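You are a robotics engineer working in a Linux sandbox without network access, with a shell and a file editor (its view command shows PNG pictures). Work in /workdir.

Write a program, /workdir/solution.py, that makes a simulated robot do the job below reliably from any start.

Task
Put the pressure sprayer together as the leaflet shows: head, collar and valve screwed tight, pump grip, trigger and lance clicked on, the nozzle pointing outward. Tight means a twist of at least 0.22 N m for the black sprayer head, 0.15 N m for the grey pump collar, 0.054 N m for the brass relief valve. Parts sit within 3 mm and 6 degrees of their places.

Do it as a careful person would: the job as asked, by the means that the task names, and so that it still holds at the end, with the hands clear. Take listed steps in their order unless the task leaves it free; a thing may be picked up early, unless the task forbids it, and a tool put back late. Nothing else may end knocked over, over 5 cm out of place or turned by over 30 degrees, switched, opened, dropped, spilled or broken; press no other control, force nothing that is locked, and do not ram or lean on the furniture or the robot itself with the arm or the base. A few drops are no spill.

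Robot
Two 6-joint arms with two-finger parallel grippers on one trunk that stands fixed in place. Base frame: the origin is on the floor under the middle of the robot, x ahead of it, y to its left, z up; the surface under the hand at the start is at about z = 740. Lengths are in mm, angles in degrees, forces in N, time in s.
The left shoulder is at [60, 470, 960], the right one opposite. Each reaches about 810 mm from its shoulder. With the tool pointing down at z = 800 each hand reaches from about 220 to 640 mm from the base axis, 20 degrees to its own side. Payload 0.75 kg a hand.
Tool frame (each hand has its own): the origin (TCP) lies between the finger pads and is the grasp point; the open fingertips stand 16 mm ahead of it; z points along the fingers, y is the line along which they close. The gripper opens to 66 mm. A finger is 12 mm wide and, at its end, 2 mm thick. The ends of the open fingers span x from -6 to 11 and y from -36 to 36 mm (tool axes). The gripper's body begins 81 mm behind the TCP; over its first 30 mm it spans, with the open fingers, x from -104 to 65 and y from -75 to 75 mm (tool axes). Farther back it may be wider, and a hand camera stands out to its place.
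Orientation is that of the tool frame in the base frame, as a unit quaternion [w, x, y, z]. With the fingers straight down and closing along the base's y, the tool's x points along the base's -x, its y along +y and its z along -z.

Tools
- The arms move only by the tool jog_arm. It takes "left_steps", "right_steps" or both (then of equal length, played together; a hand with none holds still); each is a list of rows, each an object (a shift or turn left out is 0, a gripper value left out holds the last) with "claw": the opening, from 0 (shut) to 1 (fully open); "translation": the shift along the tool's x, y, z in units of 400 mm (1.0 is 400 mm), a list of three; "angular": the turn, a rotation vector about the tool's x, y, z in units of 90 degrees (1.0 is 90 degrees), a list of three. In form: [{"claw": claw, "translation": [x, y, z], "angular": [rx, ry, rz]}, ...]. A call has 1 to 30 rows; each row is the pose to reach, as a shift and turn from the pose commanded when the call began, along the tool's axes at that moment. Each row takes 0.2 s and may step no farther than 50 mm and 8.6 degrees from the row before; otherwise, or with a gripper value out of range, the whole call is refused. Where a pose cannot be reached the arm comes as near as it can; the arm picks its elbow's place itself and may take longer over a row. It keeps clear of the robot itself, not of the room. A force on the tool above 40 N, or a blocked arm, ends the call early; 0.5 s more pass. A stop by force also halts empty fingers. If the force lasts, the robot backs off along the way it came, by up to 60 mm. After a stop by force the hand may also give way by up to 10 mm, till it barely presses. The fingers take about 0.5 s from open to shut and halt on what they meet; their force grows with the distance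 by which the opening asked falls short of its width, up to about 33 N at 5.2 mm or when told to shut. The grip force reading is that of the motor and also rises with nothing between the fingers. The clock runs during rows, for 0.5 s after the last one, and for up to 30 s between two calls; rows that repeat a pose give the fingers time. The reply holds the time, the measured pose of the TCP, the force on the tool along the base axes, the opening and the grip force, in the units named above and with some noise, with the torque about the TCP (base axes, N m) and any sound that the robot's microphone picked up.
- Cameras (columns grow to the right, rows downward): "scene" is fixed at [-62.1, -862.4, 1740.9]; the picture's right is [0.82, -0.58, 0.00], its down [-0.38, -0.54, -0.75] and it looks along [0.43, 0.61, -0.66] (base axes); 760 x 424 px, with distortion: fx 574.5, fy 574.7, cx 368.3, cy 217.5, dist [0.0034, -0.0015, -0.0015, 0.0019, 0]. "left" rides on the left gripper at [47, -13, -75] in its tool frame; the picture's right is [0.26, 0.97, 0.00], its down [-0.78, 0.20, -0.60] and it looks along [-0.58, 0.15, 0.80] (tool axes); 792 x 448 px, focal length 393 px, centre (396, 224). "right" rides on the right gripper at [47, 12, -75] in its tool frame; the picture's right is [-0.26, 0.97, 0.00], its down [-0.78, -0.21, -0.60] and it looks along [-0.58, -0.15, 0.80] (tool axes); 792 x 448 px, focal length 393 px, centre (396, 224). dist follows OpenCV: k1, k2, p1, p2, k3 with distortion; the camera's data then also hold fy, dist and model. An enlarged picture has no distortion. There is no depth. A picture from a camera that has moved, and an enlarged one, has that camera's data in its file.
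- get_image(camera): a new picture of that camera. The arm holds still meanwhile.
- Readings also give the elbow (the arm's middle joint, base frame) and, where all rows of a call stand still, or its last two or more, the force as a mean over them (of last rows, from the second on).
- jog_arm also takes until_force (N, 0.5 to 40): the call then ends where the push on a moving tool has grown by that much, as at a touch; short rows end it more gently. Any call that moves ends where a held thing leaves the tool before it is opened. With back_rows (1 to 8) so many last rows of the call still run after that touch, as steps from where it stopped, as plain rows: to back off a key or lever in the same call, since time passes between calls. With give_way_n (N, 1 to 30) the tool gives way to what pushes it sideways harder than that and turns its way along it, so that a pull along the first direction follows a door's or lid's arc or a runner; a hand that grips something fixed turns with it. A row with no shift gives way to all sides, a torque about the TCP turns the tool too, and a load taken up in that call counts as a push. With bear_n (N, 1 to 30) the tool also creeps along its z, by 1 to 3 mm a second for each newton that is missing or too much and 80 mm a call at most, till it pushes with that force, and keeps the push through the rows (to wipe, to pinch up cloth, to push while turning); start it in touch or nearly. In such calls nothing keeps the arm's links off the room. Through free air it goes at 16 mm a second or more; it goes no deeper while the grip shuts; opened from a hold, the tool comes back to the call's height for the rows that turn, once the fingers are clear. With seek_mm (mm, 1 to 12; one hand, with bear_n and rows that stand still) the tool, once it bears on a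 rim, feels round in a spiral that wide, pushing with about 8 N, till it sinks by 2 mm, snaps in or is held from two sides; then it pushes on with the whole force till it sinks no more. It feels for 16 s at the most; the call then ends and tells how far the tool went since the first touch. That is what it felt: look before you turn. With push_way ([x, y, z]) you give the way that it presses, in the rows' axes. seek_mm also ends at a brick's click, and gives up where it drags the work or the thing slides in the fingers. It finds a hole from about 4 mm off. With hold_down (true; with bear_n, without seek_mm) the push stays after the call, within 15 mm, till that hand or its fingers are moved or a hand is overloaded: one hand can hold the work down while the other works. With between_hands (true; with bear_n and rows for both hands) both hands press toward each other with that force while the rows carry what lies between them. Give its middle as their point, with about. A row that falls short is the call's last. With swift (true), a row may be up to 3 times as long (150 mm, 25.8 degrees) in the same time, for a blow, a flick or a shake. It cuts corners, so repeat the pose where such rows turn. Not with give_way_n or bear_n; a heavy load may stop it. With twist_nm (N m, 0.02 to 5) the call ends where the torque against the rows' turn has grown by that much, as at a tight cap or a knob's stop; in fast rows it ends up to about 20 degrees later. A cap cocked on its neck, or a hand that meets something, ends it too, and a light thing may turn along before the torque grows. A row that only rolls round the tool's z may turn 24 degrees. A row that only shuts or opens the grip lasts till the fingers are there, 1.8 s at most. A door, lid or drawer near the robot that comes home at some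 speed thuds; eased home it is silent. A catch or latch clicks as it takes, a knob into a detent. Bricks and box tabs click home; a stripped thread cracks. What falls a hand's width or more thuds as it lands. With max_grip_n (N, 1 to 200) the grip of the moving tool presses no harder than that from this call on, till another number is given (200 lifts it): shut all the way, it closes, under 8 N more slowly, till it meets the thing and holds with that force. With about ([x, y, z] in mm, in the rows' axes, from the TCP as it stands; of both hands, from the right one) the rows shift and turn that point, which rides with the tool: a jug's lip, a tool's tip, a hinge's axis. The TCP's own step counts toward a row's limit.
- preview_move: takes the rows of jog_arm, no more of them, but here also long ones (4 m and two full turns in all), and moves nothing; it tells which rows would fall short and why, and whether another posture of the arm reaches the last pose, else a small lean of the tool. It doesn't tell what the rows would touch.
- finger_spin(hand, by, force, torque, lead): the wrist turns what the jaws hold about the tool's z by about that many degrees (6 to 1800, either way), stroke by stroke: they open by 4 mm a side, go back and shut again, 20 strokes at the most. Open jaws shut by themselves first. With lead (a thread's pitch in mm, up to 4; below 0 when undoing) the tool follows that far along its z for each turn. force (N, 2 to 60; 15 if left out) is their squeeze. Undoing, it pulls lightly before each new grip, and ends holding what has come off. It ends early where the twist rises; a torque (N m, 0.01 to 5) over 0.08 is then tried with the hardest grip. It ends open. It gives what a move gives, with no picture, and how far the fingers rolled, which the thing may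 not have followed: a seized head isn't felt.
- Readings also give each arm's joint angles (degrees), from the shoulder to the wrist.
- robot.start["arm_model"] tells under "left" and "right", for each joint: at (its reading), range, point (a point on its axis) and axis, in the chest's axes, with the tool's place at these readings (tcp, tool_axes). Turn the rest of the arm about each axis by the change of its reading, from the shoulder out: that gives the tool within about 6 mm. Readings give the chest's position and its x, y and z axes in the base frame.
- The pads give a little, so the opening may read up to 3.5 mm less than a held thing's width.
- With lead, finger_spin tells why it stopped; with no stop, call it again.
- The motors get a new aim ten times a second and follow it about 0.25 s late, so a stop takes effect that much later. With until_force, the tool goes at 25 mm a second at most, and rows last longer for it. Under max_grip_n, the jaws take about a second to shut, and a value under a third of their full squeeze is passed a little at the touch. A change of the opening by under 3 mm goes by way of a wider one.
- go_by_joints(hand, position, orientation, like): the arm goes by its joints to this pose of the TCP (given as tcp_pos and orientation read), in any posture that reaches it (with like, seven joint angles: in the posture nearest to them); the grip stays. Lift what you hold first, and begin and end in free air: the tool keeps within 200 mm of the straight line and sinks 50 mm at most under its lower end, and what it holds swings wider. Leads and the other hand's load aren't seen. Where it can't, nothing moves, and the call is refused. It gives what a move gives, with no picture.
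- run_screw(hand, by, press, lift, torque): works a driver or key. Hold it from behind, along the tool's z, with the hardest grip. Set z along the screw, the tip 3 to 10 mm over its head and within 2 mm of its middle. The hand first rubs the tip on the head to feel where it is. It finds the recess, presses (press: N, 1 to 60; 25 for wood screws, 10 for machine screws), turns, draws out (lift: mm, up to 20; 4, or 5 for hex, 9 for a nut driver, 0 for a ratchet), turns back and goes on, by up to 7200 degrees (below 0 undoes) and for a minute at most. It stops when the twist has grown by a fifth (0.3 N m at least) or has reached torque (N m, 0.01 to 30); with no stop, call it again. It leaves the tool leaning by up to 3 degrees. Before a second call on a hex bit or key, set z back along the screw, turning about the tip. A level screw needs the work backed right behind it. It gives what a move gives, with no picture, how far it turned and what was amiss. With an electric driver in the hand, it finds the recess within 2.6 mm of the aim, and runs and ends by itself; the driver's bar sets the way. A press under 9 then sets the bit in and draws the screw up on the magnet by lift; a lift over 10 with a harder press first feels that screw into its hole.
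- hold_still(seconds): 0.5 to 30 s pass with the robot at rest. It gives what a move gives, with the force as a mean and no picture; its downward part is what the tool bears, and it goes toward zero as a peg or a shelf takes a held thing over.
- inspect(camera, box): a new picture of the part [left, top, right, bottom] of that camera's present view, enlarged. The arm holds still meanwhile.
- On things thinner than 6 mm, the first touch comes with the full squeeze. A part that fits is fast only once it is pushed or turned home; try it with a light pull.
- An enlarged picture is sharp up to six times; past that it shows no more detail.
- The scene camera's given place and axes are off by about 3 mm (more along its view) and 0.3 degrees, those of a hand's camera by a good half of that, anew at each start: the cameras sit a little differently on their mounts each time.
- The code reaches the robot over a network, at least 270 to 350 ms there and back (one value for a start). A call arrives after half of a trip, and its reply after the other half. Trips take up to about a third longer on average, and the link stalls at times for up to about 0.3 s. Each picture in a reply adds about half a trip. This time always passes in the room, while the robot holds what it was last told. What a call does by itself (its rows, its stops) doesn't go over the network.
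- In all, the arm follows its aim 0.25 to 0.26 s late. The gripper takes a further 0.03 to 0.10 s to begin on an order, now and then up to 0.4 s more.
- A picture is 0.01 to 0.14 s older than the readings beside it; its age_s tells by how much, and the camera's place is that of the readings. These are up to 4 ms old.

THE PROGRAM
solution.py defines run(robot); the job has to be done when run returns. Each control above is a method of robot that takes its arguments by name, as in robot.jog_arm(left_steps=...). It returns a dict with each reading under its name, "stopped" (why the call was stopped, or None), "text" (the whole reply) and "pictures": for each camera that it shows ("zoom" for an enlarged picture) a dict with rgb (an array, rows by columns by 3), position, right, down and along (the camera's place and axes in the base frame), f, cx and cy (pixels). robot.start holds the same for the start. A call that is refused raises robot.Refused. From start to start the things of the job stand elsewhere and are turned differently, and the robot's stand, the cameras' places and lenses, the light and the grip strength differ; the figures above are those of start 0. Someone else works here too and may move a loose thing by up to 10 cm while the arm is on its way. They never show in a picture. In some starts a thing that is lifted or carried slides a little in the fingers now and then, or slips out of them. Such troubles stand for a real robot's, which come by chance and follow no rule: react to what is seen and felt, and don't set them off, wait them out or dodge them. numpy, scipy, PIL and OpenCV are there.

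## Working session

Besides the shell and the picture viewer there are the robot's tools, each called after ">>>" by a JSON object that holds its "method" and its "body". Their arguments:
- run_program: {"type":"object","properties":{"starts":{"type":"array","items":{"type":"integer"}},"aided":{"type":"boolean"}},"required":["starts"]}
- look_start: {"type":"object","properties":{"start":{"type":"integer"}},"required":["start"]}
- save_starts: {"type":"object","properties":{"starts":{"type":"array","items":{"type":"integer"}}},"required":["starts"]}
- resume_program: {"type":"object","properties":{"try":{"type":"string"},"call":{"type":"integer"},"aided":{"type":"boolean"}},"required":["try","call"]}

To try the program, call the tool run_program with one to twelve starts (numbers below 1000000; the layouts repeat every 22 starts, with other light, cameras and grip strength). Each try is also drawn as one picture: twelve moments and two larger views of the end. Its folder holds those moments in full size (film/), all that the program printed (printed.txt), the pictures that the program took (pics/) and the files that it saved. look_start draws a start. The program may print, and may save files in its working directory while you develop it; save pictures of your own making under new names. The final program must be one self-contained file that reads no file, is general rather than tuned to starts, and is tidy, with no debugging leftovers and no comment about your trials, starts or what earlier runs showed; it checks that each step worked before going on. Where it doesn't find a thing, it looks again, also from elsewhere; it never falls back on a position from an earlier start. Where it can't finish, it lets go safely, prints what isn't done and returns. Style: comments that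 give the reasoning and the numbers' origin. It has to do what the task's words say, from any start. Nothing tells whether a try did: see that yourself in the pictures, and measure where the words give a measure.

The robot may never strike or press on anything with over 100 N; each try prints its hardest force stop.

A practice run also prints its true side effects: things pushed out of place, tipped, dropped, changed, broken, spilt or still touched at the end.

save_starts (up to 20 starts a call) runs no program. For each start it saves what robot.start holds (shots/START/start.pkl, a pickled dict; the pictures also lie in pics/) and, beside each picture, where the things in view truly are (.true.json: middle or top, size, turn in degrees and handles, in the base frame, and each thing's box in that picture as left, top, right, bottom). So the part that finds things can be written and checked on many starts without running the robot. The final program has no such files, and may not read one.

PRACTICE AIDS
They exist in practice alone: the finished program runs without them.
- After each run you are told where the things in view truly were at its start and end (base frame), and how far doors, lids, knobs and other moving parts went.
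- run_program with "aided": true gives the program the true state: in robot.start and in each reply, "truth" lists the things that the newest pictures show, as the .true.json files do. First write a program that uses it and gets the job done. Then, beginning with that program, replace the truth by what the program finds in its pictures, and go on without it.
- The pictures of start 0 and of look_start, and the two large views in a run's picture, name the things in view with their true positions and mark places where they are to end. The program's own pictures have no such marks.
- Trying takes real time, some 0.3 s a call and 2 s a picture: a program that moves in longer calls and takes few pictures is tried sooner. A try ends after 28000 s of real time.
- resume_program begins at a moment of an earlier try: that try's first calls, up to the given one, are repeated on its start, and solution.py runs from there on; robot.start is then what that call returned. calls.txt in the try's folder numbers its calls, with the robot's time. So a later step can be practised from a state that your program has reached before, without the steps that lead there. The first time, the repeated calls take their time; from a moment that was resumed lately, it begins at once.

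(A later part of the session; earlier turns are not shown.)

```bash
cd /workdir && cat src/90_job.py
```

```text
# --------------------------------------------------------------------------------------
# The job
# --------------------------------------------------------------------------------------

ATTEMPTS = 6        # for each part


class Job:
    """Goes through the leaflet's steps, and checks each before the next."""

    def __init__(self, robot):
        self.rig, self.world = Rig(robot), World()
        self.pilot = Pilot(self.rig, self.world)
        self.eyes = Eyes(self.rig, self.world, self.pilot)
        self.hands = Hands(self.rig, self.world, self.pilot, self.eyes)
        self.sprayer = Sprayer(self.world, self.eyes)
        self.yaw = 0.0          # how the part in hand is to arrive turned about its axis
        self.clicked = set()    # the parts whose catches were heard to take
        self.doubted = set()    # those that have to be pressed again, as they may not hold
        self.proven = False     # whether head and collar were tried again after the work on the handle

    def run(self):
        self.eyes.survey()
        for part in self.world.parts.values():
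            self.do(part, first_attempt=int(part.local is None))
        if self.rig.link.pops:      # some catch let go during a later step, so each is pressed once more
            self.doubted = set(self.clicked)
            for part in [part for part in self.sprayer.fitted if part in self.doubted]:
                self.sprayer.fitted.remove(part)
                self.do(part, first_attempt=1)

    def do(self, part, first_attempt=0):
        for attempt in range(first_attempt, ATTEMPTS):
            try:
                if attempt:
                    self.recover(part, regrasp=attempt % 2 == 0)
                return self.stand_flask() if part is self.sprayer.flask else self.fit_on(part)
            except Trouble as trouble:
                print(f"{part.name}: {trouble}")
        raise Lost(f"the {part.name} would not go on in {ATTEMPTS} attempts")

    def spot_cost(self, spots, ignore=()):
        """How badly these spots suit the work. Only before the board does an upright hand reach over the sprayer."""
        world, sprayer = self.world, self.sprayer
        near, far = np.sort([norm((spots - arm.shoulder)[:, :2]) for arm in self.rig.arms.values()], axis=0)
        return ((np.maximum(0, near - 490) / 25) ** 2 + np.maximum(0, far - 560) / 30
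                + abs(world.off_board(spots) - 80) / 60
                + np.clip(spots[:, 1], 0, 40) / 50      # the right hand has the higher work
                + np.maximum(0, 90 - TRUNK.distance(spots)) / 10
                + (np.maximum(0, 160 - world.clearance(spots, [sprayer.flask, *sprayer.fitted, *ignore])) / 45) ** 3)

    def best_spot(self):
        strip = itertools.product((-240, -255, -270), range(-300, 301, 10), [-BOARD_THICKNESS])
        spots = carry(self.world.board.local, list(strip))
        return spots[self.spot_cost(spots).argmin()]

    def stand_flask(self):
        """Sets the flask on the table where the work is best done."""
        flask, place = self.sprayer.flask, shift(*self.best_spot())
        goals = [shift(z=30) @ place, place]
        if not flask.arm:
            self.yaw = self.hands.take(flask, goals).yaw
            self.hands.lift(flask.arm)
        arm = flask.arm
        self.eyes.look_in_hand(arm)
        self.choose_yaw(arm, goals)
        self.hands.put(arm, place @ spin(self.yaw))
        self.pilot.watch(self.rig.other(arm), ring(place, 30, [20, 80, 140]), 300, ignore=[flask])
        self.sprayer.locate([self.rig.other(arm), arm])

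    def keep_in_reach(self, part):
        """Takes the open flask to a good spot if someone has moved it to a bad one, or if it blocks this part."""
        sprayer, spots = self.sprayer, np.array([self.sprayer.frame()[:3, 3], self.best_spot()])
        bad, bad_anyway = (self.spot_cost(spots, ignore) @ [1, -1] > 3.5 for ignore in ([], [part]))
        if not bad or sprayer.holds(sprayer.head) or not bad_anyway and plan_grasps(self.pilot, part, self.goals(part)):
            return
        with sprayer.as_one():
            self.do(sprayer.flask)
        spilt = []
        while sprayer.fitted and not self.is_on_sprayer(sprayer.fitted[-1]):
            spilt.append(sprayer.fitted.pop())
            spilt[-1].local = None
        for each in reversed(spilt):
            self.do(each, first_attempt=1)

    def fit_on(self, part):
        sprayer = self.sprayer
        if part.arm or not sprayer.holds(part) or not (part.name in ("seal", *THREADS) or self.is_home(part)):
            if not part.arm and not sprayer.holds(part):
                self.keep_in_reach(part)
            self.check(part, self.bring(part))
        if part.name == "seal":
            self.check(part, self.line_up(part))
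        elif part.name in THREADS:
            Screwer(self, part).run()
        if not self.is_home(part):
            raise Trouble(f"the {part.name} is not home")
        sprayer.add(part)

    def check(self, part, arm):
        if not self.sprayer.look_at(part, [self.rig.other(arm), arm]):
            raise Trouble(f"the {part.name} is not seen in its place")

    def is_home(self, part):
        """The task allows 3 mm and 6 degrees; a little is kept for the error of measuring."""
        if STEPS[part.name].clicks and part not in self.clicked - self.doubted:
            return False
        offset = self.sprayer.offset(part)
        if part.name == "lance":        # its nozzle has to point outward too
            return norm(offset[:3, 3]) < 2.8 and np.degrees(norm(turn_vector(offset[:3, :3]))) < 4.5
        top = UP * part.skin[:, 2].max()        # the foot of a tube is out of sight
        return norm(carry(offset, top) - top) < 2.8 and angle_between(offset[:3, 2], UP) < 4.5

    def bring(self, part):
        """Takes the part, finds its way in, lowers or clicks it and lets go. Returns the arm."""
        step, sprayer = STEPS[part.name], self.sprayer
        inside = sprayer.holds(part)
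        if step.aside and not part.arm and not inside:
            # The push on the trigger, at the handle's end, can twist the head back by a few degrees.
            if part.name == "lance" and not self.proven:
                Screwer(self, self.world.parts["collar"]).prove(THREADS["head"].twist)
                self.proven = True
            self.face(part)
        goals = self.goals(part)
        self.rig.link.latched = inside and part in self.clicked
        if not part.arm and inside:
            self.yaw = heading(sprayer.offset(part)[:3, 0]) * (part.name != "lance")
            self.hands.take(part, [goals[-1] @ spin(self.yaw)], any_yaw=False)
        elif not part.arm:
            self.yaw = self.hands.take(part, goals, any_yaw=part.name != "lance").yaw
            self.hands.lift(part.arm)
        arm = part.arm
        if not inside:
            self.hold_over(arm, goals)
            for height, base in step.mouths:
                (self.hook if part.name == "seal" else self.enter)(arm, height, self.world.parts[base])
        if step.clicks:
            self.click(arm)
            return arm
        if part.name != "seal":
            self.lower(arm, step.rest)
            if not sprayer.holds(part):
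                raise Trouble(f"the {part.name} has left its way in")
        self.hands.release(arm)
        return arm

    def goals(self, part):
        """The part's poses high over its place, and where it is let go."""
        step = STEPS[part.name]
        return [self.sprayer.place(part, height) for height in (step.mouths[0][0] + 35, step.seat + step.rest)]

    def face(self, part):
        """Turns the sprayer if the part's hole is hard to reach as it stands, or would be after a small turn."""
        @functools.cache
        def cost(angle):
            self.sprayer.turn(-angle)
            plans = plan_grasps(self.pilot, part, self.goals(part), part.turned)
            screwing = best_screwing(self.sprayer, part, self.rig.arms.values())[0] if part.name in THREADS else 0
            self.sprayer.turn(angle)
            return min(9, plans[0].cost + screwing) if plans else 9

        def cost_round(angle):
            return np.mean([cost((angle + by) % 360) for by in (-20, 0, 0, 20)])

        if cost_round(0) > 1.8:
            best = min(range(0, 340, 20), key=lambda angle: cost_round(angle) + angle / 1000)
            if cost_round(best) < cost_round(0) - 0.6:
                Screwer(self, self.world.parts["collar"]).turn_sprayer(best)

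    def choose_yaw(self, arm, goals):
        """Keeps the planned yaw if the part, as it now sits in the fingers, can arrive so; else the nearest."""
        part, grasp = arm.load, arriving(arm.load, inverse(arm.load.local))
        room = self.pilot.gauge(arm, (arm.width, arm.width + 8), [part], alone=True)
        for change in sorted(range(-180, 180, 10), key=abs) if part.name != "lance" else [0]:
            joints = [arm.joints_for(goal @ spin(self.yaw + change) @ grasp, 0.5) for goal in goals]
            if all(each is not None for each in joints) and room(joints[-1]) > -2.5:
                self.yaw += change
                return
        raise NoWay(f"the {part.name} can't be brought to its place as it is held")

    def tool_for(self, arm, height, base=None):
        """The tool's pose that has the held part at this height over its seat."""
        return self.sprayer.place(arm.load, height, base) @ spin(self.yaw) @ arriving(arm.load, inverse(arm.load.local))

    def height(self, arm, base=None):
        return arm.load.pose[2, 3] - self.sprayer.frame(base)[2, 3]

    def hold_over(self, arm, goals):
        """Carries the part over its place, has the other hand look from the side, and measures both."""
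        part, watcher = arm.load, self.rig.other(arm)
        mouth = STEPS[part.name].mouths[0][0]
        self.eyes.look_in_hand(arm)
        self.choose_yaw(arm, goals)
        self.pilot.travel(arm, self.tool_for(arm, mouth + 35))
        self.watch_mouth(arm, mouth)
        self.sprayer.locate([watcher, arm])
        self.eyes.look_in_hand(arm, [watcher])

    def watch_mouth(self, arm, height, anew=False):
        """The watching hand looks across the holding hand's line of sight; if `anew`, also across its own last."""
        watcher, mouth = self.rig.other(arm), self.sprayer.place(arm.load, height)
        unlike = [unit((mouth - each.camera_at(each.joints))[:3, 3]) for each in [arm] + [watcher] * anew]
        foot = arm.load.skin[arm.load.skin[:, 2] < 1]
        self.pilot.watch(watcher, ring(mouth, norm(foot).max() + 4, [2, 10, 20]), 220, 20, unlike, [arm.load])

    def measure(self, arm, height, base, sides=1):
        """Fits the held part and those that it is to meet in the same pictures, so that the arms' errors drop out.

        One picture tells the distance to some 3 mm only. So the watching hand looks from a second
        place if fewer than `sides` cameras see both parts.
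        """
        part, watcher = arm.load, self.rig.other(arm)
        points = np.vstack([carry(part.pose, part.skin[part.skin[:, 2] < 80]),
                            ring(self.sprayer.place(part, height, base), 25, [-20])])
        views = self.eyes.views([arm, watcher], points)
        if sum(len(Sighting(view, base, self.world.things, 1.2).points) > 25 for view in views) < sides:
            self.watch_mouth(arm, height, anew=True)
            views += self.eyes.views([watcher], points)
        bases = [self.world.parts[name] for mouth, name in STEPS[part.name].mouths if mouth <= height]
        doubts = {each: doubt(each, 1.5 if each.name == "rod" else 0, [1.5, 1.5, 1], 1.5) for each in bases}
        if part not in self.eyes.fit(views, {part: doubt(part, 2, 1.5), **doubts}):
            self.eyes.look_in_hand(arm, [watcher])
        if base is self.sprayer.anchor:
            self.sprayer.align()

    def enter(self, arm, mouth, base):
        """Centres the part just over a mouth and sinks it; if it lands on the rim, lifts it and tries again."""
        part, step = arm.load, STEPS[arm.load.name]
        for attempt in range(6):
            if attempt:
                arm.relax()
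                self.pilot.glide(arm, self.tool_for(arm, mouth + 8, base))      # friction takes up to 4 mm of a lift
            elif abs(self.height(arm, base) - mouth - 3) > 3:
                self.pilot.glide(arm, self.tool_for(arm, mouth + 5, base))
            self.measure(arm, mouth, base, sides=3 if attempt else 2)
            arm.settle(self.tool_for(arm, mouth + 2, base), spread(1.8, np.array([step.play, step.play, 1.8])),
                       part.local[:3, 3], tries=25)
            goal = mouth - step.depth
            for _ in range(int((self.height(arm, base) - goal + 3) / 2.5) + 1):
                arm.sink(2.5)
                if self.height(arm, base) < goal or arm.touching:
                    break
            self.measure(arm, mouth, base)
            aside = norm((part.pose - self.sprayer.place(part, mouth, base))[:2, 3])
            if self.height(arm, base) < goal + 1 and aside < 3:
                return
        raise Trouble(f"the {part.name} keeps landing on the {base.name}")

    def hook(self, arm, mouth, strainer):
        """A finger is inside the seal, so it can't be lowered flat. Its far side is dipped over the
        strainer's collar and drawn up to it; let go, the near side falls into place."""
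        seal = arm.load
        for beyond, rise, play in ((3, 9, 2.0), (2.5, 0, 1.2), (0.6, 0, 0.9)):
            self.measure(arm, mouth, strainer)
            away = (self.sprayer.frame() @ spin(self.yaw))[:3, :3] @ far_side(inverse(seal.local))
            fingertip = carry(arriving(seal, inverse(seal.local)), (PAD_X, 0, 16))[2]
            height = mouth + rise + max(-1, 2 - fingertip)      # the fingertip stays 2 mm over the collar
            target = shift(*away * beyond) @ self.tool_for(arm, height, strainer)
            self.pilot.glide(arm, target)
            arm.settle(target, spread(3, play * np.array([1, 1, 1.4])), seal.local[:3, 3], tries=12)

    def line_up(self, seal):
        """The neck, the strainer's flange and the seal are equally wide. Fingers that shut on all three, once each
        way, bring them into line, and a seal that hangs on the collar drops. Returns the arm."""
        def pinch(roll):
            axes = tool_axes(heading(seal.pose[:3, 2]) + 90, 90, roll)      # at roll 0, along the seal's slope
            return pose(axes, carry(self.sprayer.frame(), UP * (STEPS["seal"].seat - 2))) @ shift(-PAD_X, 0, -10)

        ways = [(arm, rolls) for arm in self.rig.arms.values() for rolls in itertools.product((0, 180), (90, 270))]
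        arm, rolls = min(ways, key=lambda way: sum(strain(way[0], pinch(roll)) for roll in way[1])
                         + norm((way[0].tool - seal.pose)[:3, 3]) / 200)
        arm.opening = FULL_OPENING
        self.pilot.approach(arm, pinch(rolls[0]), 30)
        self.pilot.watch(self.rig.other(arm), ring(seal.pose, 25, [0, 10]), 220, 20, ignore=[seal])
        for roll, pace in zip(rolls, (0.3, 1.0)):
            self.pilot.glide(arm, pinch(roll), pace)
            if arm.settle(pinch(roll), spread(3, np.array([1.5, 1.5, 2]))) > 5:
                raise Trouble("the fingers are held up on their way round the seal")
            arm.set_fingers(48)
            arm.set_fingers(0, max_grip_n=15)
            Hands.open(arm, FULL_OPENING)
        self.pilot.back_off(arm)
        return arm

    def lower(self, arm, above_seat):
        """Leads the part down its axis until it is there or stops."""
        goal = STEPS[arm.load.name].seat + above_seat
        for _ in range(8):
            before = self.height(arm)
            if before < goal + 1.5:
                break
            self.pilot.glide(arm, self.tool_for(arm, max(before - 25, goal)), pace=0.2)
            if before - self.height(arm) < 0.3 * min(25, before - goal):
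                break

    def click(self, arm):
        """Presses harder and harder until the catch is heard (at about 7 N), and lets go.

        It snaps a millimetre short of home and pops out again if eased there. So one harder push
        follows, and a light one lasts while the fingers open.
        """
        part, link = arm.load, self.rig.link
        pops = link.pops
        self.doubted.add(part)
        try:
            self.lower(arm, 2)
            joints = arm.joints
            for force in (5, 9, 13, 17, 21, 25):
                snapped = link.latched
                arm.follow([arm.pressing(joints, push(self.sprayer, part, force))], 0.15, rest=2)
                if snapped and force > 9:
                    break
            arm.follow([arm.pressing(arm.joints, push(self.sprayer, part, 4))], 0.15, rest=1)
            self.hands.release(arm, relax=False)
        finally:        # a catch that has taken won't sound again
            (self.clicked.add if link.latched else self.clicked.discard)(part)
        self.doubted.discard(part)
        link.pops = pops
        self.sprayer.locate([self.rig.other(arm), arm])     # the push slides it by some millimetres

    def recover(self, part, regrasp):
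        """After trouble: frees the hands and finds out where the part is."""
        sprayer = self.sprayer
        self.rig.link.call("hold_still", seconds=1.5)       # what fell comes to rest
        for arm in self.rig.arms.values():
            if arm.load not in (None, part):                # it was being taken out of the way
                self.recover(arm.load, regrasp=True)
            arm.relax()
            if arm.load and arm.width < 1.0:
                part.local, part.arm, arm.load = part.pose, None, None
            if not arm.load:
                Hands.open(arm, max(arm.opening, arm.width + 9))
                if not self.pilot.is_clear(arm):
                    self.pilot.back_off(arm)
            elif part is not sprayer.flask and sprayer.holds(part):
                self.hands.release(arm)
            elif self.pilot.gauge(arm, alone=True)(arm.joints) < 15:
                self.hands.lift(arm)
            arm.go(arm.joints - SAG)
        if part.arm and part is not sprayer.flask:
            self.pilot.watch(self.rig.other(part.arm), sprayer.outline(), 330, ignore=[sprayer.flask, *sprayer.fitted])
            sprayer.locate([self.rig.other(part.arm), part.arm])
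        if part.arm and regrasp:
            self.hands.put_aside(part.arm)
        elif not part.arm and not self.is_on_sprayer(part):
            if part.local is None or part is not sprayer.flask and sprayer.holds(part) or not self.eyes.confirm(part):
                self.eyes.seek(part, None if part.local is None else part.centre)

    def is_on_sprayer(self, part):
        """If the part was last known up on the sprayer, both hands look for it there."""
        sprayer, (left, right) = self.sprayer, self.rig.arms.values()
        if part is sprayer.flask or part.local is None or part.centre[2] < TABLE_Z + 100:
            return False
        mouth = sprayer.place(part, STEPS[part.name].mouths[-1][0])
        self.pilot.watch(left, ring(mouth, 20, [0, 15]), 260, ignore=[part])
        self.pilot.watch(right, ring(mouth, 20, [0, 15]), 260, unlike=[unit((mouth - left.tool)[:3, 3])], ignore=[part])
        sprayer.locate([left, right])
        return sprayer.look_at(part, [left, right])

    def finish(self):
        """Lets go safely and takes the hands clear."""
        for arm in self.rig.arms.values():
            with contextlib.suppress(Trouble):
                arm.relax()
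                if arm.load and arm.load is not self.sprayer.flask and self.sprayer.holds(arm.load):
                    self.hands.release(arm)
                elif arm.load:
                    self.hands.lift(arm)
                    self.hands.put_aside(arm)
                elif self.world.board.local is not None and not self.pilot.is_clear(arm):
                    Hands.open(arm, max(arm.opening, arm.width + 9))
                    self.pilot.back_off(arm)
        for arm in self.rig.arms.values():
            with contextlib.suppress(Trouble):
                if self.world.board.local is not None:
                    self.pilot.park(arm)


def run(robot):
    job = Job(robot)
    try:
        job.run()
        print("The sprayer is put together.")
    except Exception as reason:     # whatever it was, the hands must not be left holding a part
        missing = [name for name in STEPS if job.world.parts[name] not in job.sprayer.fitted]
        print(f"Stopped, because {reason}. Not done: {', '.join(missing)}.")
    job.finish()
```

```bash
cd /workdir && sed -i 's/^ATTEMPTS = 6 /ATTEMPTS = 9 /' src/90_job.py && ./build dev/prod.py && cat dev/prod.py | head -80 && cat build
```

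```text
# ---- hooks for the production job ----
import functools,traceback
RESUME=None;STOP_AFTER=None;SHOTS=True
def print(*a,**k): say('PRINT',*a)
def _name(x):
    if isinstance(x,Thing):return x.name
    if isinstance(x,Arm):return x.side[0].upper()
    if isinstance(x,(float,np.floating)):return '%.2f'%x
    if isinstance(x,(int,str,bool,np.integer,np.bool_)):return str(x)
    if isinstance(x,(list,tuple)) and x and isinstance(x[0],(Thing,Arm)):return '['+','.join(map(_name,x))+']'
    if isinstance(x,Plan):return 'plan(%s c%.1f h%.0f pitch%.0f roll%s yaw%.0f)'%(x.arm.side[0],x.cost,x.hold.height,np.degrees(np.arcsin(-x.grasp[2,2])),'0' if x.grasp[2,0]<=1e-6 else '180',x.yaw)
    return ''
_depth=[0]
def trace(cls,name,after=None,quiet=False):
    f=cls.__dict__[name];static=isinstance(f,staticmethod);f=getattr(cls,name)
    @functools.wraps(f)
    def g(*a,**k):
        lab=name+'('+' '.join(x for x in [_name(x) for x in a]+['%s=%s'%(n,_name(v)) for n,v in k.items() if _name(v)] if x)+')'
        if not quiet:say('.'*_depth[0]+lab)
        _depth[0]+=1;t0=time.process_time()
        try:r=f(*a,**k)
        except Exception as e:
            _depth[0]-=1
            if not getattr(e,'_said',0):say('.'*_depth[0]+'!!',lab,type(e).__name__,e);e._said=1
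            raise
        _depth[0]-=1;x=after(r,*a,**k) if after else '';dt=time.process_time()-t0
        if _name(r) or x or (quiet and dt>2):say('.'*_depth[0]+(lab if quiet else name),'->',_name(r),x or '','cpu%.0f'%dt if dt>2 else '')
        return r
    setattr(cls,name,staticmethod(g) if static else g)
def _tru(n):
    k={'flask':'flask','head':'head','collar':'collar','grip':'grip','rod':'rod','barrel':'barrel'}.get(n,n);t=truth(k)
    return '' if not t else 'true %s y%d t%d%s'%([round(v,1) for v in t['centre']],t['yaw'],t['tilt'],'' if t['n']>=_st['n']-2 else '(old)')
def _where(p): return 'None' if p.local is None else '%s t%.0f'%(p.centre.round(1),angle_between(p.pose[:3,2],UP))
def _off(sp,p):
    o=sp.offset(p);return 'off%s tilt%.1f yaw%.0f'%(o[:3,3].round(1),angle_between(o[:3,2],UP),heading(o[:3,0]))
_fits=[]
_fit_init=Fit.__init__
def _fi(s,*a):_fit_init(s,*a);s.locals=[t.local for t in s.movers];_fits.append(s);del _fits[:-4]
Fit.__init__=_fi
def _showfit(F,label):
    keep=[t.local for t in F.movers]
    for t,l in zip(F.movers,F.locals):t.local=l
    if SHOTS:
        for v,o in zip(F.views,F.state[6*len(F.movers):].reshape(-1,3)):wshot(v,F.movers,F.things,label,shift(*o)@v.frame)
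    for t,l in zip(F.movers,keep):t.local=l
    return ' '.join('%s q%.2f d%s r%s'%(t.name,F.quality[t],F.state[6*i+3:6*i+6].round(1),np.degrees(F.state[6*i:6*i+3]).round(1)) for i,t in enumerate(F.movers))+' '+''.join(v.camera[0] for v in F.views)
def wshot(view,things,occ,label,frame):
    import copy
    view=copy.copy(view);view.frame=frame;h,w=view.rgb.shape[:2];s=384/w
    im=cv2.resize(np.ascontiguousarray(view.rgb[:,:,::-1]),(384,217),interpolation=cv2.INTER_AREA);im=(255*(im/255)**.75).astype(np.uint8)
    for t in things:
        S=Sighting(view,t,occ,1.2)
        for p,m in zip(view.project(S.points)[0],S.matches()):
            q=np.clip((p+.5)*s-.5,-999,9999);cv2.circle(im,(int(q[0]*16),int(q[1]*16)),10,(0,255,0) if m>.3 else (255,0,255),-1,cv2.LINE_AA,4)
    if view.frame[2,1]>0:im=np.ascontiguousarray(im[::-1,::-1])
    l='%d %s %s'%(_st['n'],view.camera[0],label);cv2.putText(im,l,(2,12),0,.42,(0,0,0),3);cv2.putText(im,l,(2,12),0,.42,(0,255,255),1)
    _shots.append(1);cv2.imwrite('shot_%04d_%03d.jpg'%(_st['n'],len(_shots)),im)
trace(Eyes,'fit',lambda r,s,v,d:_showfit(_fits[-1],'+'.join(t.name for t in d)),True)
trace(Eyes,'search',lambda r,s,v,t,*a:_showfit(max([f for f in _fits if t in f.quality],key=lambda f:f.quality[t]),'search '+t.name),True)
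trace(Eyes,'survey',lambda r,s:'\n'+'\n'.join('   %s %s %s'%(p.name,_where(p),_tru(p.name)) for p in s.world.parts.values()))
trace(Eyes,'seek',lambda r,s,p,*a:_where(p)+' '+_tru(p.name));trace(Eyes,'confirm');trace(World,'find',None,True)
trace(Hands,'grasp',lambda r,s,p,*a:r and 'w%.1f q%s'%(r.arm.width,np.degrees(r.arm.joints).round()));trace(Hands,'release');trace(Hands,'put');trace(Hands,'put_aside');trace(Hands,'turn_over');trace(Hands,'make_room')
trace(Pilot,'travel',None,True);trace(Pilot,'watch',lambda r,s,arm,P,*a,**k:'az%.0f el%.0f d%.0f'%(lambda w:(heading(w),np.degrees(np.arcsin(-unit(w)[2])),norm(w)))(P.mean(0)-arm.camera_at(arm.joints)[:3,3]),True);trace(Pilot,'park',None,True)
def _settled(r,s,target,tol,point=PADS,tries=8):
    m=s.miss(target,point,s.joints);return 'miss%s %.1fdeg'%(m[3:].round(1),np.degrees(norm(m[:3]))) if norm(m/tol)>1 or tol[3]<1.05 else ''
trace(Arm,'settle',_settled,True)
trace(Sprayer,'locate',lambda r,s,a:'%s y%.0f %s %s'%(s.frame()[:3,3].round(1),heading(s.frame()[:3,0]),_tru('flask'),_tru('head') if s.head in s.fitted else ''),True);trace(Sprayer,'look_at',lambda r,s,p,a:_off(s,p)+' '+_tru(p.name),True)
trace(Screwer,'strokes',lambda r,s,*a:'M%.2f'%s.arm.reading('moment')[2],True);trace(Screwer,'tighten',None,True);trace(Screwer,'look',lambda r,s:_tru(s.part.name),True);trace(Screwer,'turn_sprayer');trace(Job,'face',lambda r,s,p:'y%.0f'%s.sprayer.heading,True);trace(Sprayer,'seek')
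trace(Job,'hold_over');trace(Job,'enter');trace(Job,'hook');trace(Job,'recover');trace(Job,'finish');trace(Job,'is_on_sprayer')
trace(Job,'measure',lambda r,s,arm,h,b,**k:'rel%s tilt%.1f'%((arm.load.pose-s.sprayer.place(arm.load,h,b))[:3,3].round(1),angle_between(arm.load.pose[:3,2],UP)),True)
trace(Job,'lower',lambda r,s,arm,*a:_off(s.sprayer,arm.load),True);trace(Job,'line_up');trace(Job,'click')
_pg=plan_grasps
def plan_grasps(*a,**k):
    t0=time.process_time();r=_pg(*a,**k)
    if len(a)<5 and sys._getframe(1).f_code.co_name=='take':say('.'*_depth[0]+'plans',*map(_name,r[:2]),'cpu%.0f'%(time.process_time()-t0))
    return r
def job_state(job): return dict(yaw=job.yaw,clicked=[p.name for p in job.clicked],fitted=[p.name for p in job.sprayer.fitted],boards=job.eyes.boards,rng=job.pilot.random,pic=_st['pic'],readings={k:v for k,v in job.rig.link.readings.items() if k not in('pictures','left','right','scene','zoom')})
def job_restore(job,S):
    restore(job.rig,job.world,S);X=S['extra'];P=job.world.parts
    job.yaw=X['yaw'];job.clicked={P[n] for n in X['clicked']};job.sprayer.fitted=[P[n] for n in X['fitted']];job.eyes.boards=X['boards'];job.pilot.random=X['rng'];job.rig.link.readings=X['readings']
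#!/bin/bash
# ./build            -> clean solution.py
# ./build dev/x.py   -> solution.py with dev hooks and that script appended
cd /workdir; cat src/*.py > dev/core.py
if [ -n "$1" ]; then cat dev/core.py dev/hook.py "$@" > solution.py; else cp dev/core.py solution.py; fi
python3 -m py_compile solution.py
```

```bash
cd /workdir && ls runs | tail -12 && awk -F'[[ ]' '$2>=1165 && $2<=1235' runs/051_start210/out.txt | cut -c1-220 | head -90
```

```text
050_start199
050_start200
050_start201
050_start206
051_start202
051_start203
051_start204
051_start205
051_start207
051_start208
051_start209
051_start210
[1166 p2652 2061s] grasp -> plan(r c1.3 h27 pitch90 roll0 yaw0) w14.5 q[ 22.  57.  49.  -1.  76. 112.] 
[1167 p2655 2063s] hold_over(R)
[1168 p2656 2063s] .fit() -> [lance] lance q0.51 d[ 0.7 -0.5 -0.4] r[-0.9  2.  -1.7] r 
[1173 p2709 2096s] .watch(L 220 20 [lance]) ->  az-9 el11 d220 cpu3
[1175 p2712 2096s] ..fit() -> [head] head q0.64 d[-0.3 -0.  -0.1] r[ 0.   0.  -0.4] lr 
[1175 p2712 2096s] .locate([L,R]) ->  [265.9 -38.8 739.9] y103 true [260.0, -39.0, 815.0] y170 t0 true [265.0, -56.0, 907.0] y103 t0 
[1177 p2715 2096s] .fit() -> [lance] lance q0.56 d[-1.2  0.6  0.7] r[ 1.9 -0.9  0.4] rl 
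[1177 p2715 2096s] enter(R 182 head)
[1179 p2719 2101s] !! enter(R 182 head) Trouble injected 1/4 at _run_module_as_main>bring>enter>glide
[1179 p2719 2101s] PRINT lance: injected 1/4 at _run_module_as_main>bring>enter>glide
[1179 p2719 2101s] recover(lance regrasp=True)
[1187 p2734 2112s] .watch(L 330 ignore=[flask,strainer,seal,head,barrel,rod,collar,grip,valve,trigger]) ->  az-22 el23 d326 
[1189 p2737 2112s] ..fit() -> [head] head q0.59 d[-0.6 -0.3 -0.2] r[0.  0.  0.1] lr 
[1189 p2737 2112s] .locate([L,R]) ->  [266.3 -39.3 739.8] y103 true [260.0, -39.0, 815.0] y170 t0 true [265.0, -56.0, 907.0] y103 t0 
[1189 p2737 2112s] .put_aside(R)
[1189 p2737 2112s] ..put(R)
[1191 p2751 2121s] ...fit() -> [lance] lance q0.54 d[ 0.7 -1.  -0.5] r[-1.4 -2.5 -0.7] r 
[1193 p2755 2125s] ...settle(R tries=3) -> 1.30  
[1194 p2757 2127s] ...settle(R tries=3) -> 1.60  
[1194 p2757 2127s] ...release(R)
[1197 p2769 2132s] face(lance) ->  y103 cpu7
[1197 p2771 2132s] plans plan(r c0.9 h27 pitch90 roll0 yaw0) plan(r c0.9 h27 pitch90 roll0 yaw0) cpu2
[1197 p2771 2132s] grasp(lance)
[1199 p2780 2142s] .settle(R) -> 0.82  
[1201 p2783 2144s] .fit() ->  lance q0.10 d[-0.8 -0.5 -0.2] r[-0.1  0.5  0.9] r 
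[1202 p2785 2147s] .seek(lance)
[1203 p2787 2149s] ..watch(R 300 55) ->  az18 el57 d302 
[1205 p2792 2153s] ..watch(R 300 55) ->  az-56 el58 d302 
[1207 p2800 2153s] ..find(lance least=0.26) -> 0.45  cpu5
[1207 p2800 2153s] ..confirm(lance)
[1209 p2807 2162s] ...!! watch(R 264.89 45 [lance]) Trouble injected 6/8 at _run_module_as_main>bring>take>grasp>seek>confirm>look_round>watch>fly
[1209 p2807 2162s] PRINT lance: injected 6/8 at _run_module_as_main>bring>take>grasp>seek>confirm>look_round>watch>fly
[1209 p2807 2162s] recover(lance regrasp=False)
[1216 p2815 2172s] .is_on_sprayer(lance)
[1216 p2815 2172s] .is_on_sprayer -> False  
[1216 p2815 2172s] .confirm(lance)
[1217 p2817 2173s] ..watch(R 264.89 45 [lance]) ->  az-10 el45 d267 
[1219 p2825 2180s] ..watch(R 264.89 45 [lance]) ->  az-114 el45 d274 
[1220 p2826 2180s] ..search(lance) -> 0.55 lance q0.55 d[-0.1  0.7 -0.1] r[1.5 0.6 1.2] rr 
[1220 p2826 2180s] .confirm -> True  
[1220 p2865 2180s] face(lance) ->  y103 cpu38
[1220 p2868 2180s] plans plan(r c4.9 h30 pitch40 roll180 yaw0) plan(r c4.9 h30 pitch45 roll180 yaw0) cpu3
[1220 p2868 2180s] grasp(lance)
[1223 p2901 2220s] .fit() -> [lance] lance q0.60 d[ 0.1 -0.6 -0.5] r[-1.3  0.3 -2.4] r 
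[1224 p2903 2223s] .settle(R) -> 1.02  
[1225 p2905 2223s] .fit() -> [lance] lance q0.59 d[-0.3  0.1  0.6] r[-0.5 -0.4 -0.3] r 
[1227 p2907 2226s] .settle(R) -> 5.50 miss[-4.1  1.6 -3.3] 0.4deg 
[1227 p2907 2226s] !! grasp(lance) Trouble the fingers are held up on their way to the lance
[1227 p2907 2226s] PRINT lance: the fingers are held up on their way to the lance
[1227 p2907 2226s] PRINT Stopped, because the lance would not go on in 6 attempts. Not done: lance.
[1227 p2907 2226s] finish()
[1233 p2924 2243s] END cpu 349
```

```bash
cd /workdir && cat src/75_hands.py src/65_grasps.py
```

```text
# --------------------------------------------------------------------------------------
# Taking parts and putting them down
# --------------------------------------------------------------------------------------

HAND_ROOM = 90.0    # the gripper's body reaches 77 mm to each side
STEADY = 24.0       # degrees: a part is put down only in a way that it doesn't easily fall from


class Hands:
    """Takes loose parts, however they lie, and lets go of them again."""

    def __init__(self, rig, world, pilot, eyes):
        self.rig, self.world, self.pilot, self.eyes = rig, world, pilot, eyes

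    def take(self, part, goals, any_yaw=True):
        """Grasps the part so that it can be brought to the goals, and returns the plan."""
        for _ in range(5):
            plans = plan_grasps(self.pilot, part, goals, any_yaw)
            if plans and (plan := self.grasp(part, plans)):
                return plan
            if not (plans or self.turn_over(part, goals, any_yaw) or self.make_room(part)):
                raise Trouble(f"no grasp reaches the {part.name} where it lies")
        raise Trouble(f"the {part.name} could not be taken")

    def grasp(self, part, plans):
        """Follows the first plan that has a free way. If the part has moved, finds it and returns None."""
        for plan in plans:
            with contextlib.suppress(NoWay):
                plan.arm.opening = plan.hold.opening
                self.pilot.approach(plan.arm, part.pose @ plan.grasp, 45)
                break
        else:
            raise Trouble(f"there is no free way to the {part.name}")
        arm, hold, expected = plan.arm, plan.hold, part.centre
        # Someone may move the part while the hand is on its way, so it is looked at twice more.
        for back, tolerance in ((20, spread(2, 2.5)), (0, spread(1.5, 1.3))):
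            views = self.eyes.views([arm], carry(part.pose, part.skin))
            if not self.eyes.fit(views, {part: doubt(part, 1, 1.6, 2)}) or norm(part.centre - expected) > 8:
                self.pilot.back_off(arm)
                self.eyes.seek(part, expected)
                return None
            target = part.pose @ plan.grasp @ shift(z=-back)
            self.pilot.glide(arm, target)
            if arm.settle(target, tolerance) > 5:
                raise Trouble(f"the fingers are held up on their way to the {part.name}")
        arm.set_fingers(hold.opening)       # a joint may still slip by 2 mm in the next second
        arm.settle(target, 1.2 * tolerance)
        arm.set_fingers(hold.width + 5)
        arm.set_fingers(0, rows=3, max_grip_n=hold.squeeze)
        # The pads give, so the opening reads up to 3.5 mm less than the width.
        if not max(1.0, hold.width - 4.5) < arm.width < hold.width + 2.5:
            raise Trouble(f"the fingers shut to {arm.width:.0f} mm on the {part.name}, not to {hold.width:.0f}")
        part.local, part.arm, arm.load = inverse(arm.tool) @ part.pose, arm, part
        return plan

    def lift(self, arm):
        """High enough to clear the board's cups."""
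        rises = [rise for rise in (45, 35, 25) if arm.joints_for(shift(z=rise) @ arm.tool, -1) is not None]
        before = arm.tool[2, 3]
        self.pilot.glide(arm, shift(z=rises[0]) @ arm.tool if rises else arm.tool @ shift(z=-40))
        if arm.tool[2, 3] < before + 10 and arm.reading("force")[2] < -10:
            name = arm.load.name
            self.release(arm)
            raise Trouble(f"the {name} is caught and can't be lifted")

    def release(self, arm, relax=True):
        part = arm.load
        if relax:
            arm.relax()
        part.local, part.arm, arm.load = part.pose, None, None
        self.open(arm, arm.width + 9)
        self.pilot.back_off(arm)

    @staticmethod
    def open(arm, opening):
        arm.set_fingers(opening, rows=3, max_grip_n=200)

    def free_spots(self, part, wish):
        """Level places with room for the part and a hand, the nearest to `wish` first."""
        spots = carry(self.world.board.local, list(itertools.product(range(-250, 61, 30), range(-360, 361, 30), [0])))
        spots[:, 2] = self.world.ground(spots)
        clear = self.world.clearance(spots, [part]) - part.radius
        usable = (abs(self.world.off_board(spots)) > 0.7 * part.radius + 10) & (clear > 10)
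        cost = norm(spots - wish) + 8 * np.maximum(0, 60 - clear)
        return spots[usable][np.argsort(cost[usable])]

    def put(self, arm, place):
        """Sets the held part down in this pose."""
        part = arm.load
        self.pilot.travel(arm, shift(z=30) @ place @ inverse(part.local))
        self.eyes.look_in_hand(arm)
        for rise in (8, -1):
            self.pilot.glide(arm, shift(z=rise) @ place @ inverse(part.local))
            arm.settle(shift(z=rise) @ place @ inverse(part.local), spread(2, np.array([4, 4, 2])), tries=3)
        self.release(arm)
        part.local = place

    def put_aside(self, arm):
        """Sets the held part down as this grasp allows: steadily if it can be, else on its foot, else as it hangs."""
        part, grasp = arm.load, inverse(arm.load.local)
        widths = arm.width, arm.width + 9
        room, hand = self.pilot.gauge(arm, widths, [part], alone=True), carry(grasp, hand_shape(*widths)[1])
        turns = [spin(yaw) for yaw in range(0, 360, 15)]
        steady = [rest @ each for rest in part.rests(STEADY) for each in (turns if part.turned else turns[:1])]
        hanging = [each @ pose(part.pose[:3, :3]) @ shift(*-part.middle) for each in turns]
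        spots = self.free_spots(part, part.centre)[:120:4]
        for (rests, drop), spot in itertools.product(((steady, 4), (turns, 1), (hanging, 50)), spots):
            ways = []
            for rest in rests:
                lowest = carry(rest, part.skin)[:, 2].min(), carry(rest, hand)[:, 2].min() - 1
                place = shift(*spot) @ shift(z=-min(lowest)) @ rest
                if lowest[0] - lowest[1] < drop:
                    cost = strain(arm, place @ grasp) + strain(arm, shift(z=30) @ place @ grasp) - 3 * place[2, 2]
                    ways.append((cost, place))
            for cost, place in sorted(ways, key=lambda way: way[0]):
                if cost < np.inf and room(arm.joints_for(place @ grasp)) > 0:
                    return self.put(arm, place)
        raise Trouble(f"there is no place to put the {part.name} down")

    def turn_over(self, part, goals, any_yaw):
        """No single grasp will do, so the part is laid down where and how the next will. False if it can't be."""
        now, middle, spare = part.local, carry(self.world.board.local, (-110, 0, 0)), SPARE_HOLDS.get(part.name, ())
        # The collar and the grip can be turned right over only by way of their narrow rims.
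        for steadiness, wish in itertools.product((STEADY, STEADY / 3), ((part.centre + middle) / 2, middle)):
            spot, found = self.free_spots(part, wish)[0], []
            for rest in [rest for rest in part.rests(steadiness) if rest[2, 2] > -0.5]:
                place = shift(*spot) @ rest
                if round(heading(rest[:3, 0])) % 45 == 0:
                    stops = [shift(z=30) @ place, place]
                    first = search_grasps(self.pilot, part, stops, part.turned, range(80, -61, -20), 15, spare)
                    part.local = place
                    second = first and plan_grasps(self.pilot, part, goals, any_yaw)
                    part.local = now
                    if second:
                        found.append((first[0].cost + second[0].cost, first, place))
            if found:
                self.move(part, *min(found, key=lambda way: way[0])[1:])
                return True
        return False

    def make_room(self, part):
        """Sets the nearest loose part that crowds this one farther off. False if there is none to be taken."""
        def distance(other):
            return norm((carry(other.pose, other.skin) - part.centre)[:, :2]).min() - part.radius

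        loose = [other for other in self.world.parts.values() if other is not part and other.name != "flask"
                 and other.local is not None and other.centre[2] < TABLE_Z + 100 and distance(other) < HAND_ROOM]
        for other in sorted(loose, key=lambda other: distance(other) - other.radius + 50 * (other.name in HOLDERS)):
            spots, axes = self.free_spots(other, other.centre), other.pose[:3, :3] * [not other.turned, 0, 1]
            rest = max(other.rests(STEADY / 3), key=lambda rest: (rest[:3, :3] * axes).sum())       # as it lies now
            for spot in spots[norm(spots - part.centre) > part.radius + other.radius + HAND_ROOM][:12:4]:
                place = shift(*spot) @ rest
                if plans := plan_grasps(self.pilot, other, [shift(z=30) @ place, place], other.turned):
                    self.move(other, plans, place)
                    return True
        return False

    def move(self, part, plans, place):
        if plan := self.grasp(part, plans):
            self.lift(plan.arm)
            self.put(plan.arm, place @ spin(plan.yaw))


# --------------------------------------------------------------------------------------
# Choosing the hand and the grasp
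# --------------------------------------------------------------------------------------

PAD_X = 4.0     # the middle of the pads near the fingertips, along the tool's x


class Hold:
    """A place to take a part: `height` up its axis and `aside` of it, where it is `width` thick.

    `depth` is the pads' spot along the tool's z; `cost` ranks the hold among the part's others.
    `limb` is the frame whose z is that axis, where it isn't the part's own.
    """

    def __init__(self, height, width, depth, cost=0.0, aside=0.0, squeeze=200, limb=np.eye(4)):
        self.height, self.width, self.depth, self.cost = height, width, depth, cost
        self.aside, self.squeeze, self.limb = aside, squeeze, limb
        self.opening = min(FULL_OPENING, width + 18)

    def grasp(self, azimuth, pitch, roll):
        """The tool's pose in the part's frame. At pitch 90 it comes along the axis, from the top."""
        pads = pose(tool_axes(azimuth, pitch, roll), UP * self.height)
        return self.limb @ pads @ shift(-PAD_X, self.aside, -self.depth)


# For each part the best pitch and the holds. Long parts go in from high up, where the arm
# reaches only with a flatter hand. Deep holds come first, as they outlast a slide. The seal is
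# taken lightly by its wall, so that it stays round.
HOLDS = {
    "flask": (60, [Hold(144, 42.4, 10), Hold(117, 53.8, 6, cost=0.6)]),
    "strainer": (70, [Hold(86.5, 42, 4), Hold(86.5, 42, 10, cost=1)]),
    "seal": (90, [Hold(2.1, 4, depth, cost, aside, squeeze=12) for aside in (19.2, -19.2)
                  for depth, cost in ((13.5, 0), (15.5, 2))]),
    "head": (75, [Hold(34, 52, 7), Hold(41, 52, 8, cost=0.5), Hold(60.5, 33, 9, cost=2), Hold(62.5, 33, 9, cost=2.3)]),
    "barrel": (60, [Hold(116.5, 32.2, 4), Hold(116.5, 32.2, 10, cost=1)]),
    "rod": (60, [Hold(133, 8, 7), Hold(133, 8, 13.5, cost=1.5)]),
    "collar": (75, [Hold(9, 42.2, 10), Hold(11.5, 42.2, 10, cost=0.7)]),
    "grip": (75, [Hold(20.5, 38, 6), Hold(21, 38, 12, cost=1)]),
    "valve": (65, [Hold(16, 15.8, 10), Hold(18, 15.8, 13, cost=1)]),
    "trigger": (75, [Hold(17.2, 20.6, 11), Hold(17.2, 20.6, 13, cost=1)]),
    "lance": (70, [Hold(27, 15.6, 8), Hold(30, 15.6, 9, cost=0.7)]),
}
# These serve only to shift a fallen part whose proper holds lie against something.
SPARE_HOLDS = {
    "strainer": [Hold(50, 33.6, 6, cost=2), Hold(15, 33.6, 6, cost=3)],
    "barrel": [Hold(60, 25.2, 8, cost=2), Hold(20, 25.2, 8, cost=3)],
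    "rod": [Hold(75, 8, 12, cost=2), Hold(35, 8, 11, cost=2)],
    "lance": [Hold(-17, 6.2, 12, cost=2, limb=NOZZLE)],
}


def far_side(grasp):
    """In a ring's frame, the level direction from the pads that hold its wall to the opposite wall."""
    return -unit(carry(grasp, (PAD_X, 0, 13)) * [1, 1, 0])


def arriving(part, grasp):
    """The tool's pose in the frame of the part's place. The seal arrives with its far side dipped."""
    return pose(turn(np.cross(UP, far_side(grasp)) * np.radians(12))) @ grasp if part.name == "seal" else grasp


def strain(arm, tool):
    """How awkward a pose is for the arm: near a limit, the stretched elbow or the straight wrist."""
    joints = arm.joints_for(tool, 1.5)
    if joints is None:
        return np.inf
    _, shoulder, elbow, forearm, wrist, roll = np.degrees(joints)
    return (max(0, shoulder - 66) / 3 + max(0, 42 - elbow) / 15 + 0.4 * (forearm / 90) ** 2
            + max(0, 35 - wrist) / 15 + max(0, wrist - 110) / 10 + (roll / 170) ** 4)


def fits_hand(part, hold, grasp):
    """Whether the hand, on its way in and while it shuts, touches the part with the pads alone."""
    skin = carry(inverse(grasp), part.skin)
    for width, back in ((hold.width + 1, 0), (hold.opening, 0), (hold.opening, 15), (hold.opening, 35)):
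        if Union(PALM, hand_shape(width)[0]).distance(skin + back * UP).min() < (3 if width == hold.opening else -0.5):
            return False
    # Fingers that brush a wider section squeeze the part away; they may be 2.5 mm off.
    wider = skin[abs(skin[:, 1]) > hold.width / 2 + 1.5]
    return hand_shape(hold.width + 1, hold.opening)[0].distance(wider).min(initial=9) > 2.5 or part.name == "seal"


class Plan:
    """Which arm takes a part by which hold and grasp, and how the part arrives turned about its axis."""

    def __init__(self, cost, arm, hold, grasp, yaw):
        self.cost, self.arm, self.hold, self.grasp, self.yaw = cost, arm, hold, grasp, yaw


def plan_grasps(pilot, part, goals, any_yaw=True):
    """The ways to take the part where it is and bring it to each goal, the best first.

    The search is finer where the choice is small: for the lance, or if a coarse one finds nothing.
    """
    coarse = (90, 80, 70, 60, 50, 45, 40, 35, 30, 20, 10, 0)
    return (part.name != "lance" and search_grasps(pilot, part, goals, any_yaw, coarse, 15)
            or search_grasps(pilot, part, goals, any_yaw, range(90, -1, -5), 5))


def search_grasps(pilot, part, goals, any_yaw, pitches, step, spare=()):
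    options = []
    best_pitch, holds = HOLDS[part.name]
    for arm, hold, pitch, roll in itertools.product(pilot.rig.arms.values(), [*holds, *spare], pitches, (0, 180)):
        # A standing part is reached farthest straight from the shoulder, a lying one best from above.
        axes = (part.pose @ hold.limb)[:3, :3]
        way = UP if abs(axes[2, 2]) < 0.8 else arm.shoulder - part.centre
        azimuths = np.arange(0, 360, step) + heading(way @ axes)
        grasps = [hold.grasp(azimuth, pitch, roll) for azimuth in azimuths]
        picks = [strain(arm, part.pose @ grasp) if (part.pose @ grasp)[2, 2] < -0.25 else np.inf for grasp in grasps]
        if min(picks) == np.inf:
            continue
        arrivals = [arriving(part, grasp) for grasp in grasps]
        places = [max(strain(arm, goal @ grasp) for goal in goals) if any_yaw or pick < np.inf else np.inf
                  for grasp, pick in zip(arrivals, picks)]
        # The hand's own camera sees the part's foot only within these angles from the tool's axis,
        # and next to nothing of the rod if it looks along it.
        foot = inverse(grasps[0])[:3, 3] - arm.mount[:3, 3]
        blind = (int(not 10 < np.degrees(np.arctan2(-foot[0], foot[2])) < 60)
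                 + 3 * (part.name == "rod" and norm((grasps[0] @ arm.mount)[:2, 3]) < 25))
        for i, pick in enumerate(picks):
            for j in range(len(grasps)) if any_yaw else [i]:
                cost = 0.5 * pick + places[j] + hold.cost + abs(pitch - best_pitch) / 40 + roll / 400 + 0.6 * blind
                if cost < np.inf:
                    options.append((cost, arm, hold, grasps[i], arrivals[j], azimuths[j] - azimuths[i]))
    gauge, rooms = functools.cache(lambda arm, widths: pilot.gauge(arm, widths, [part], alone=True)), {}

    def room(arm, hold, grasp, picking):
        opening, frame = (hold.opening, part.pose) if picking else (hold.width + 8, goals[-1])
        key = arm, picking, id(grasp)
        if key not in rooms:
            rooms[key] = np.inf if not picking or fits_hand(part, hold, grasp) else -1
            for back in (0, 20, 45):
                joints = arm.joints_for(frame @ grasp @ shift(z=-back)) if rooms[key] > 0 else None
                widths = opening if back else hold.width, opening
                rooms[key] = -1 if joints is None else min(rooms[key], gauge(arm, widths)(joints))
        return rooms[key]

    plans = []
    for cost, arm, hold, taken, given, yaw in sorted(options, key=lambda option: option[0]):
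        if len(plans) > 3 and cost > plans[3].cost:
            break
        if room(arm, hold, taken, True) > 0.8 and room(arm, hold, given, False) > 0.5:
            cost += 3 / room(arm, hold, taken, True) + 1 / room(arm, hold, given, False)
            rivals = [plan for plan in plans if plan.grasp is taken and plan.arm is arm]
            if all(cost < rival.cost for rival in rivals):
                plans = [plan for plan in plans if plan not in rivals] + [Plan(cost, arm, hold, taken, yaw)]
                plans.sort(key=lambda plan: plan.cost)
    return plans[:4]
```

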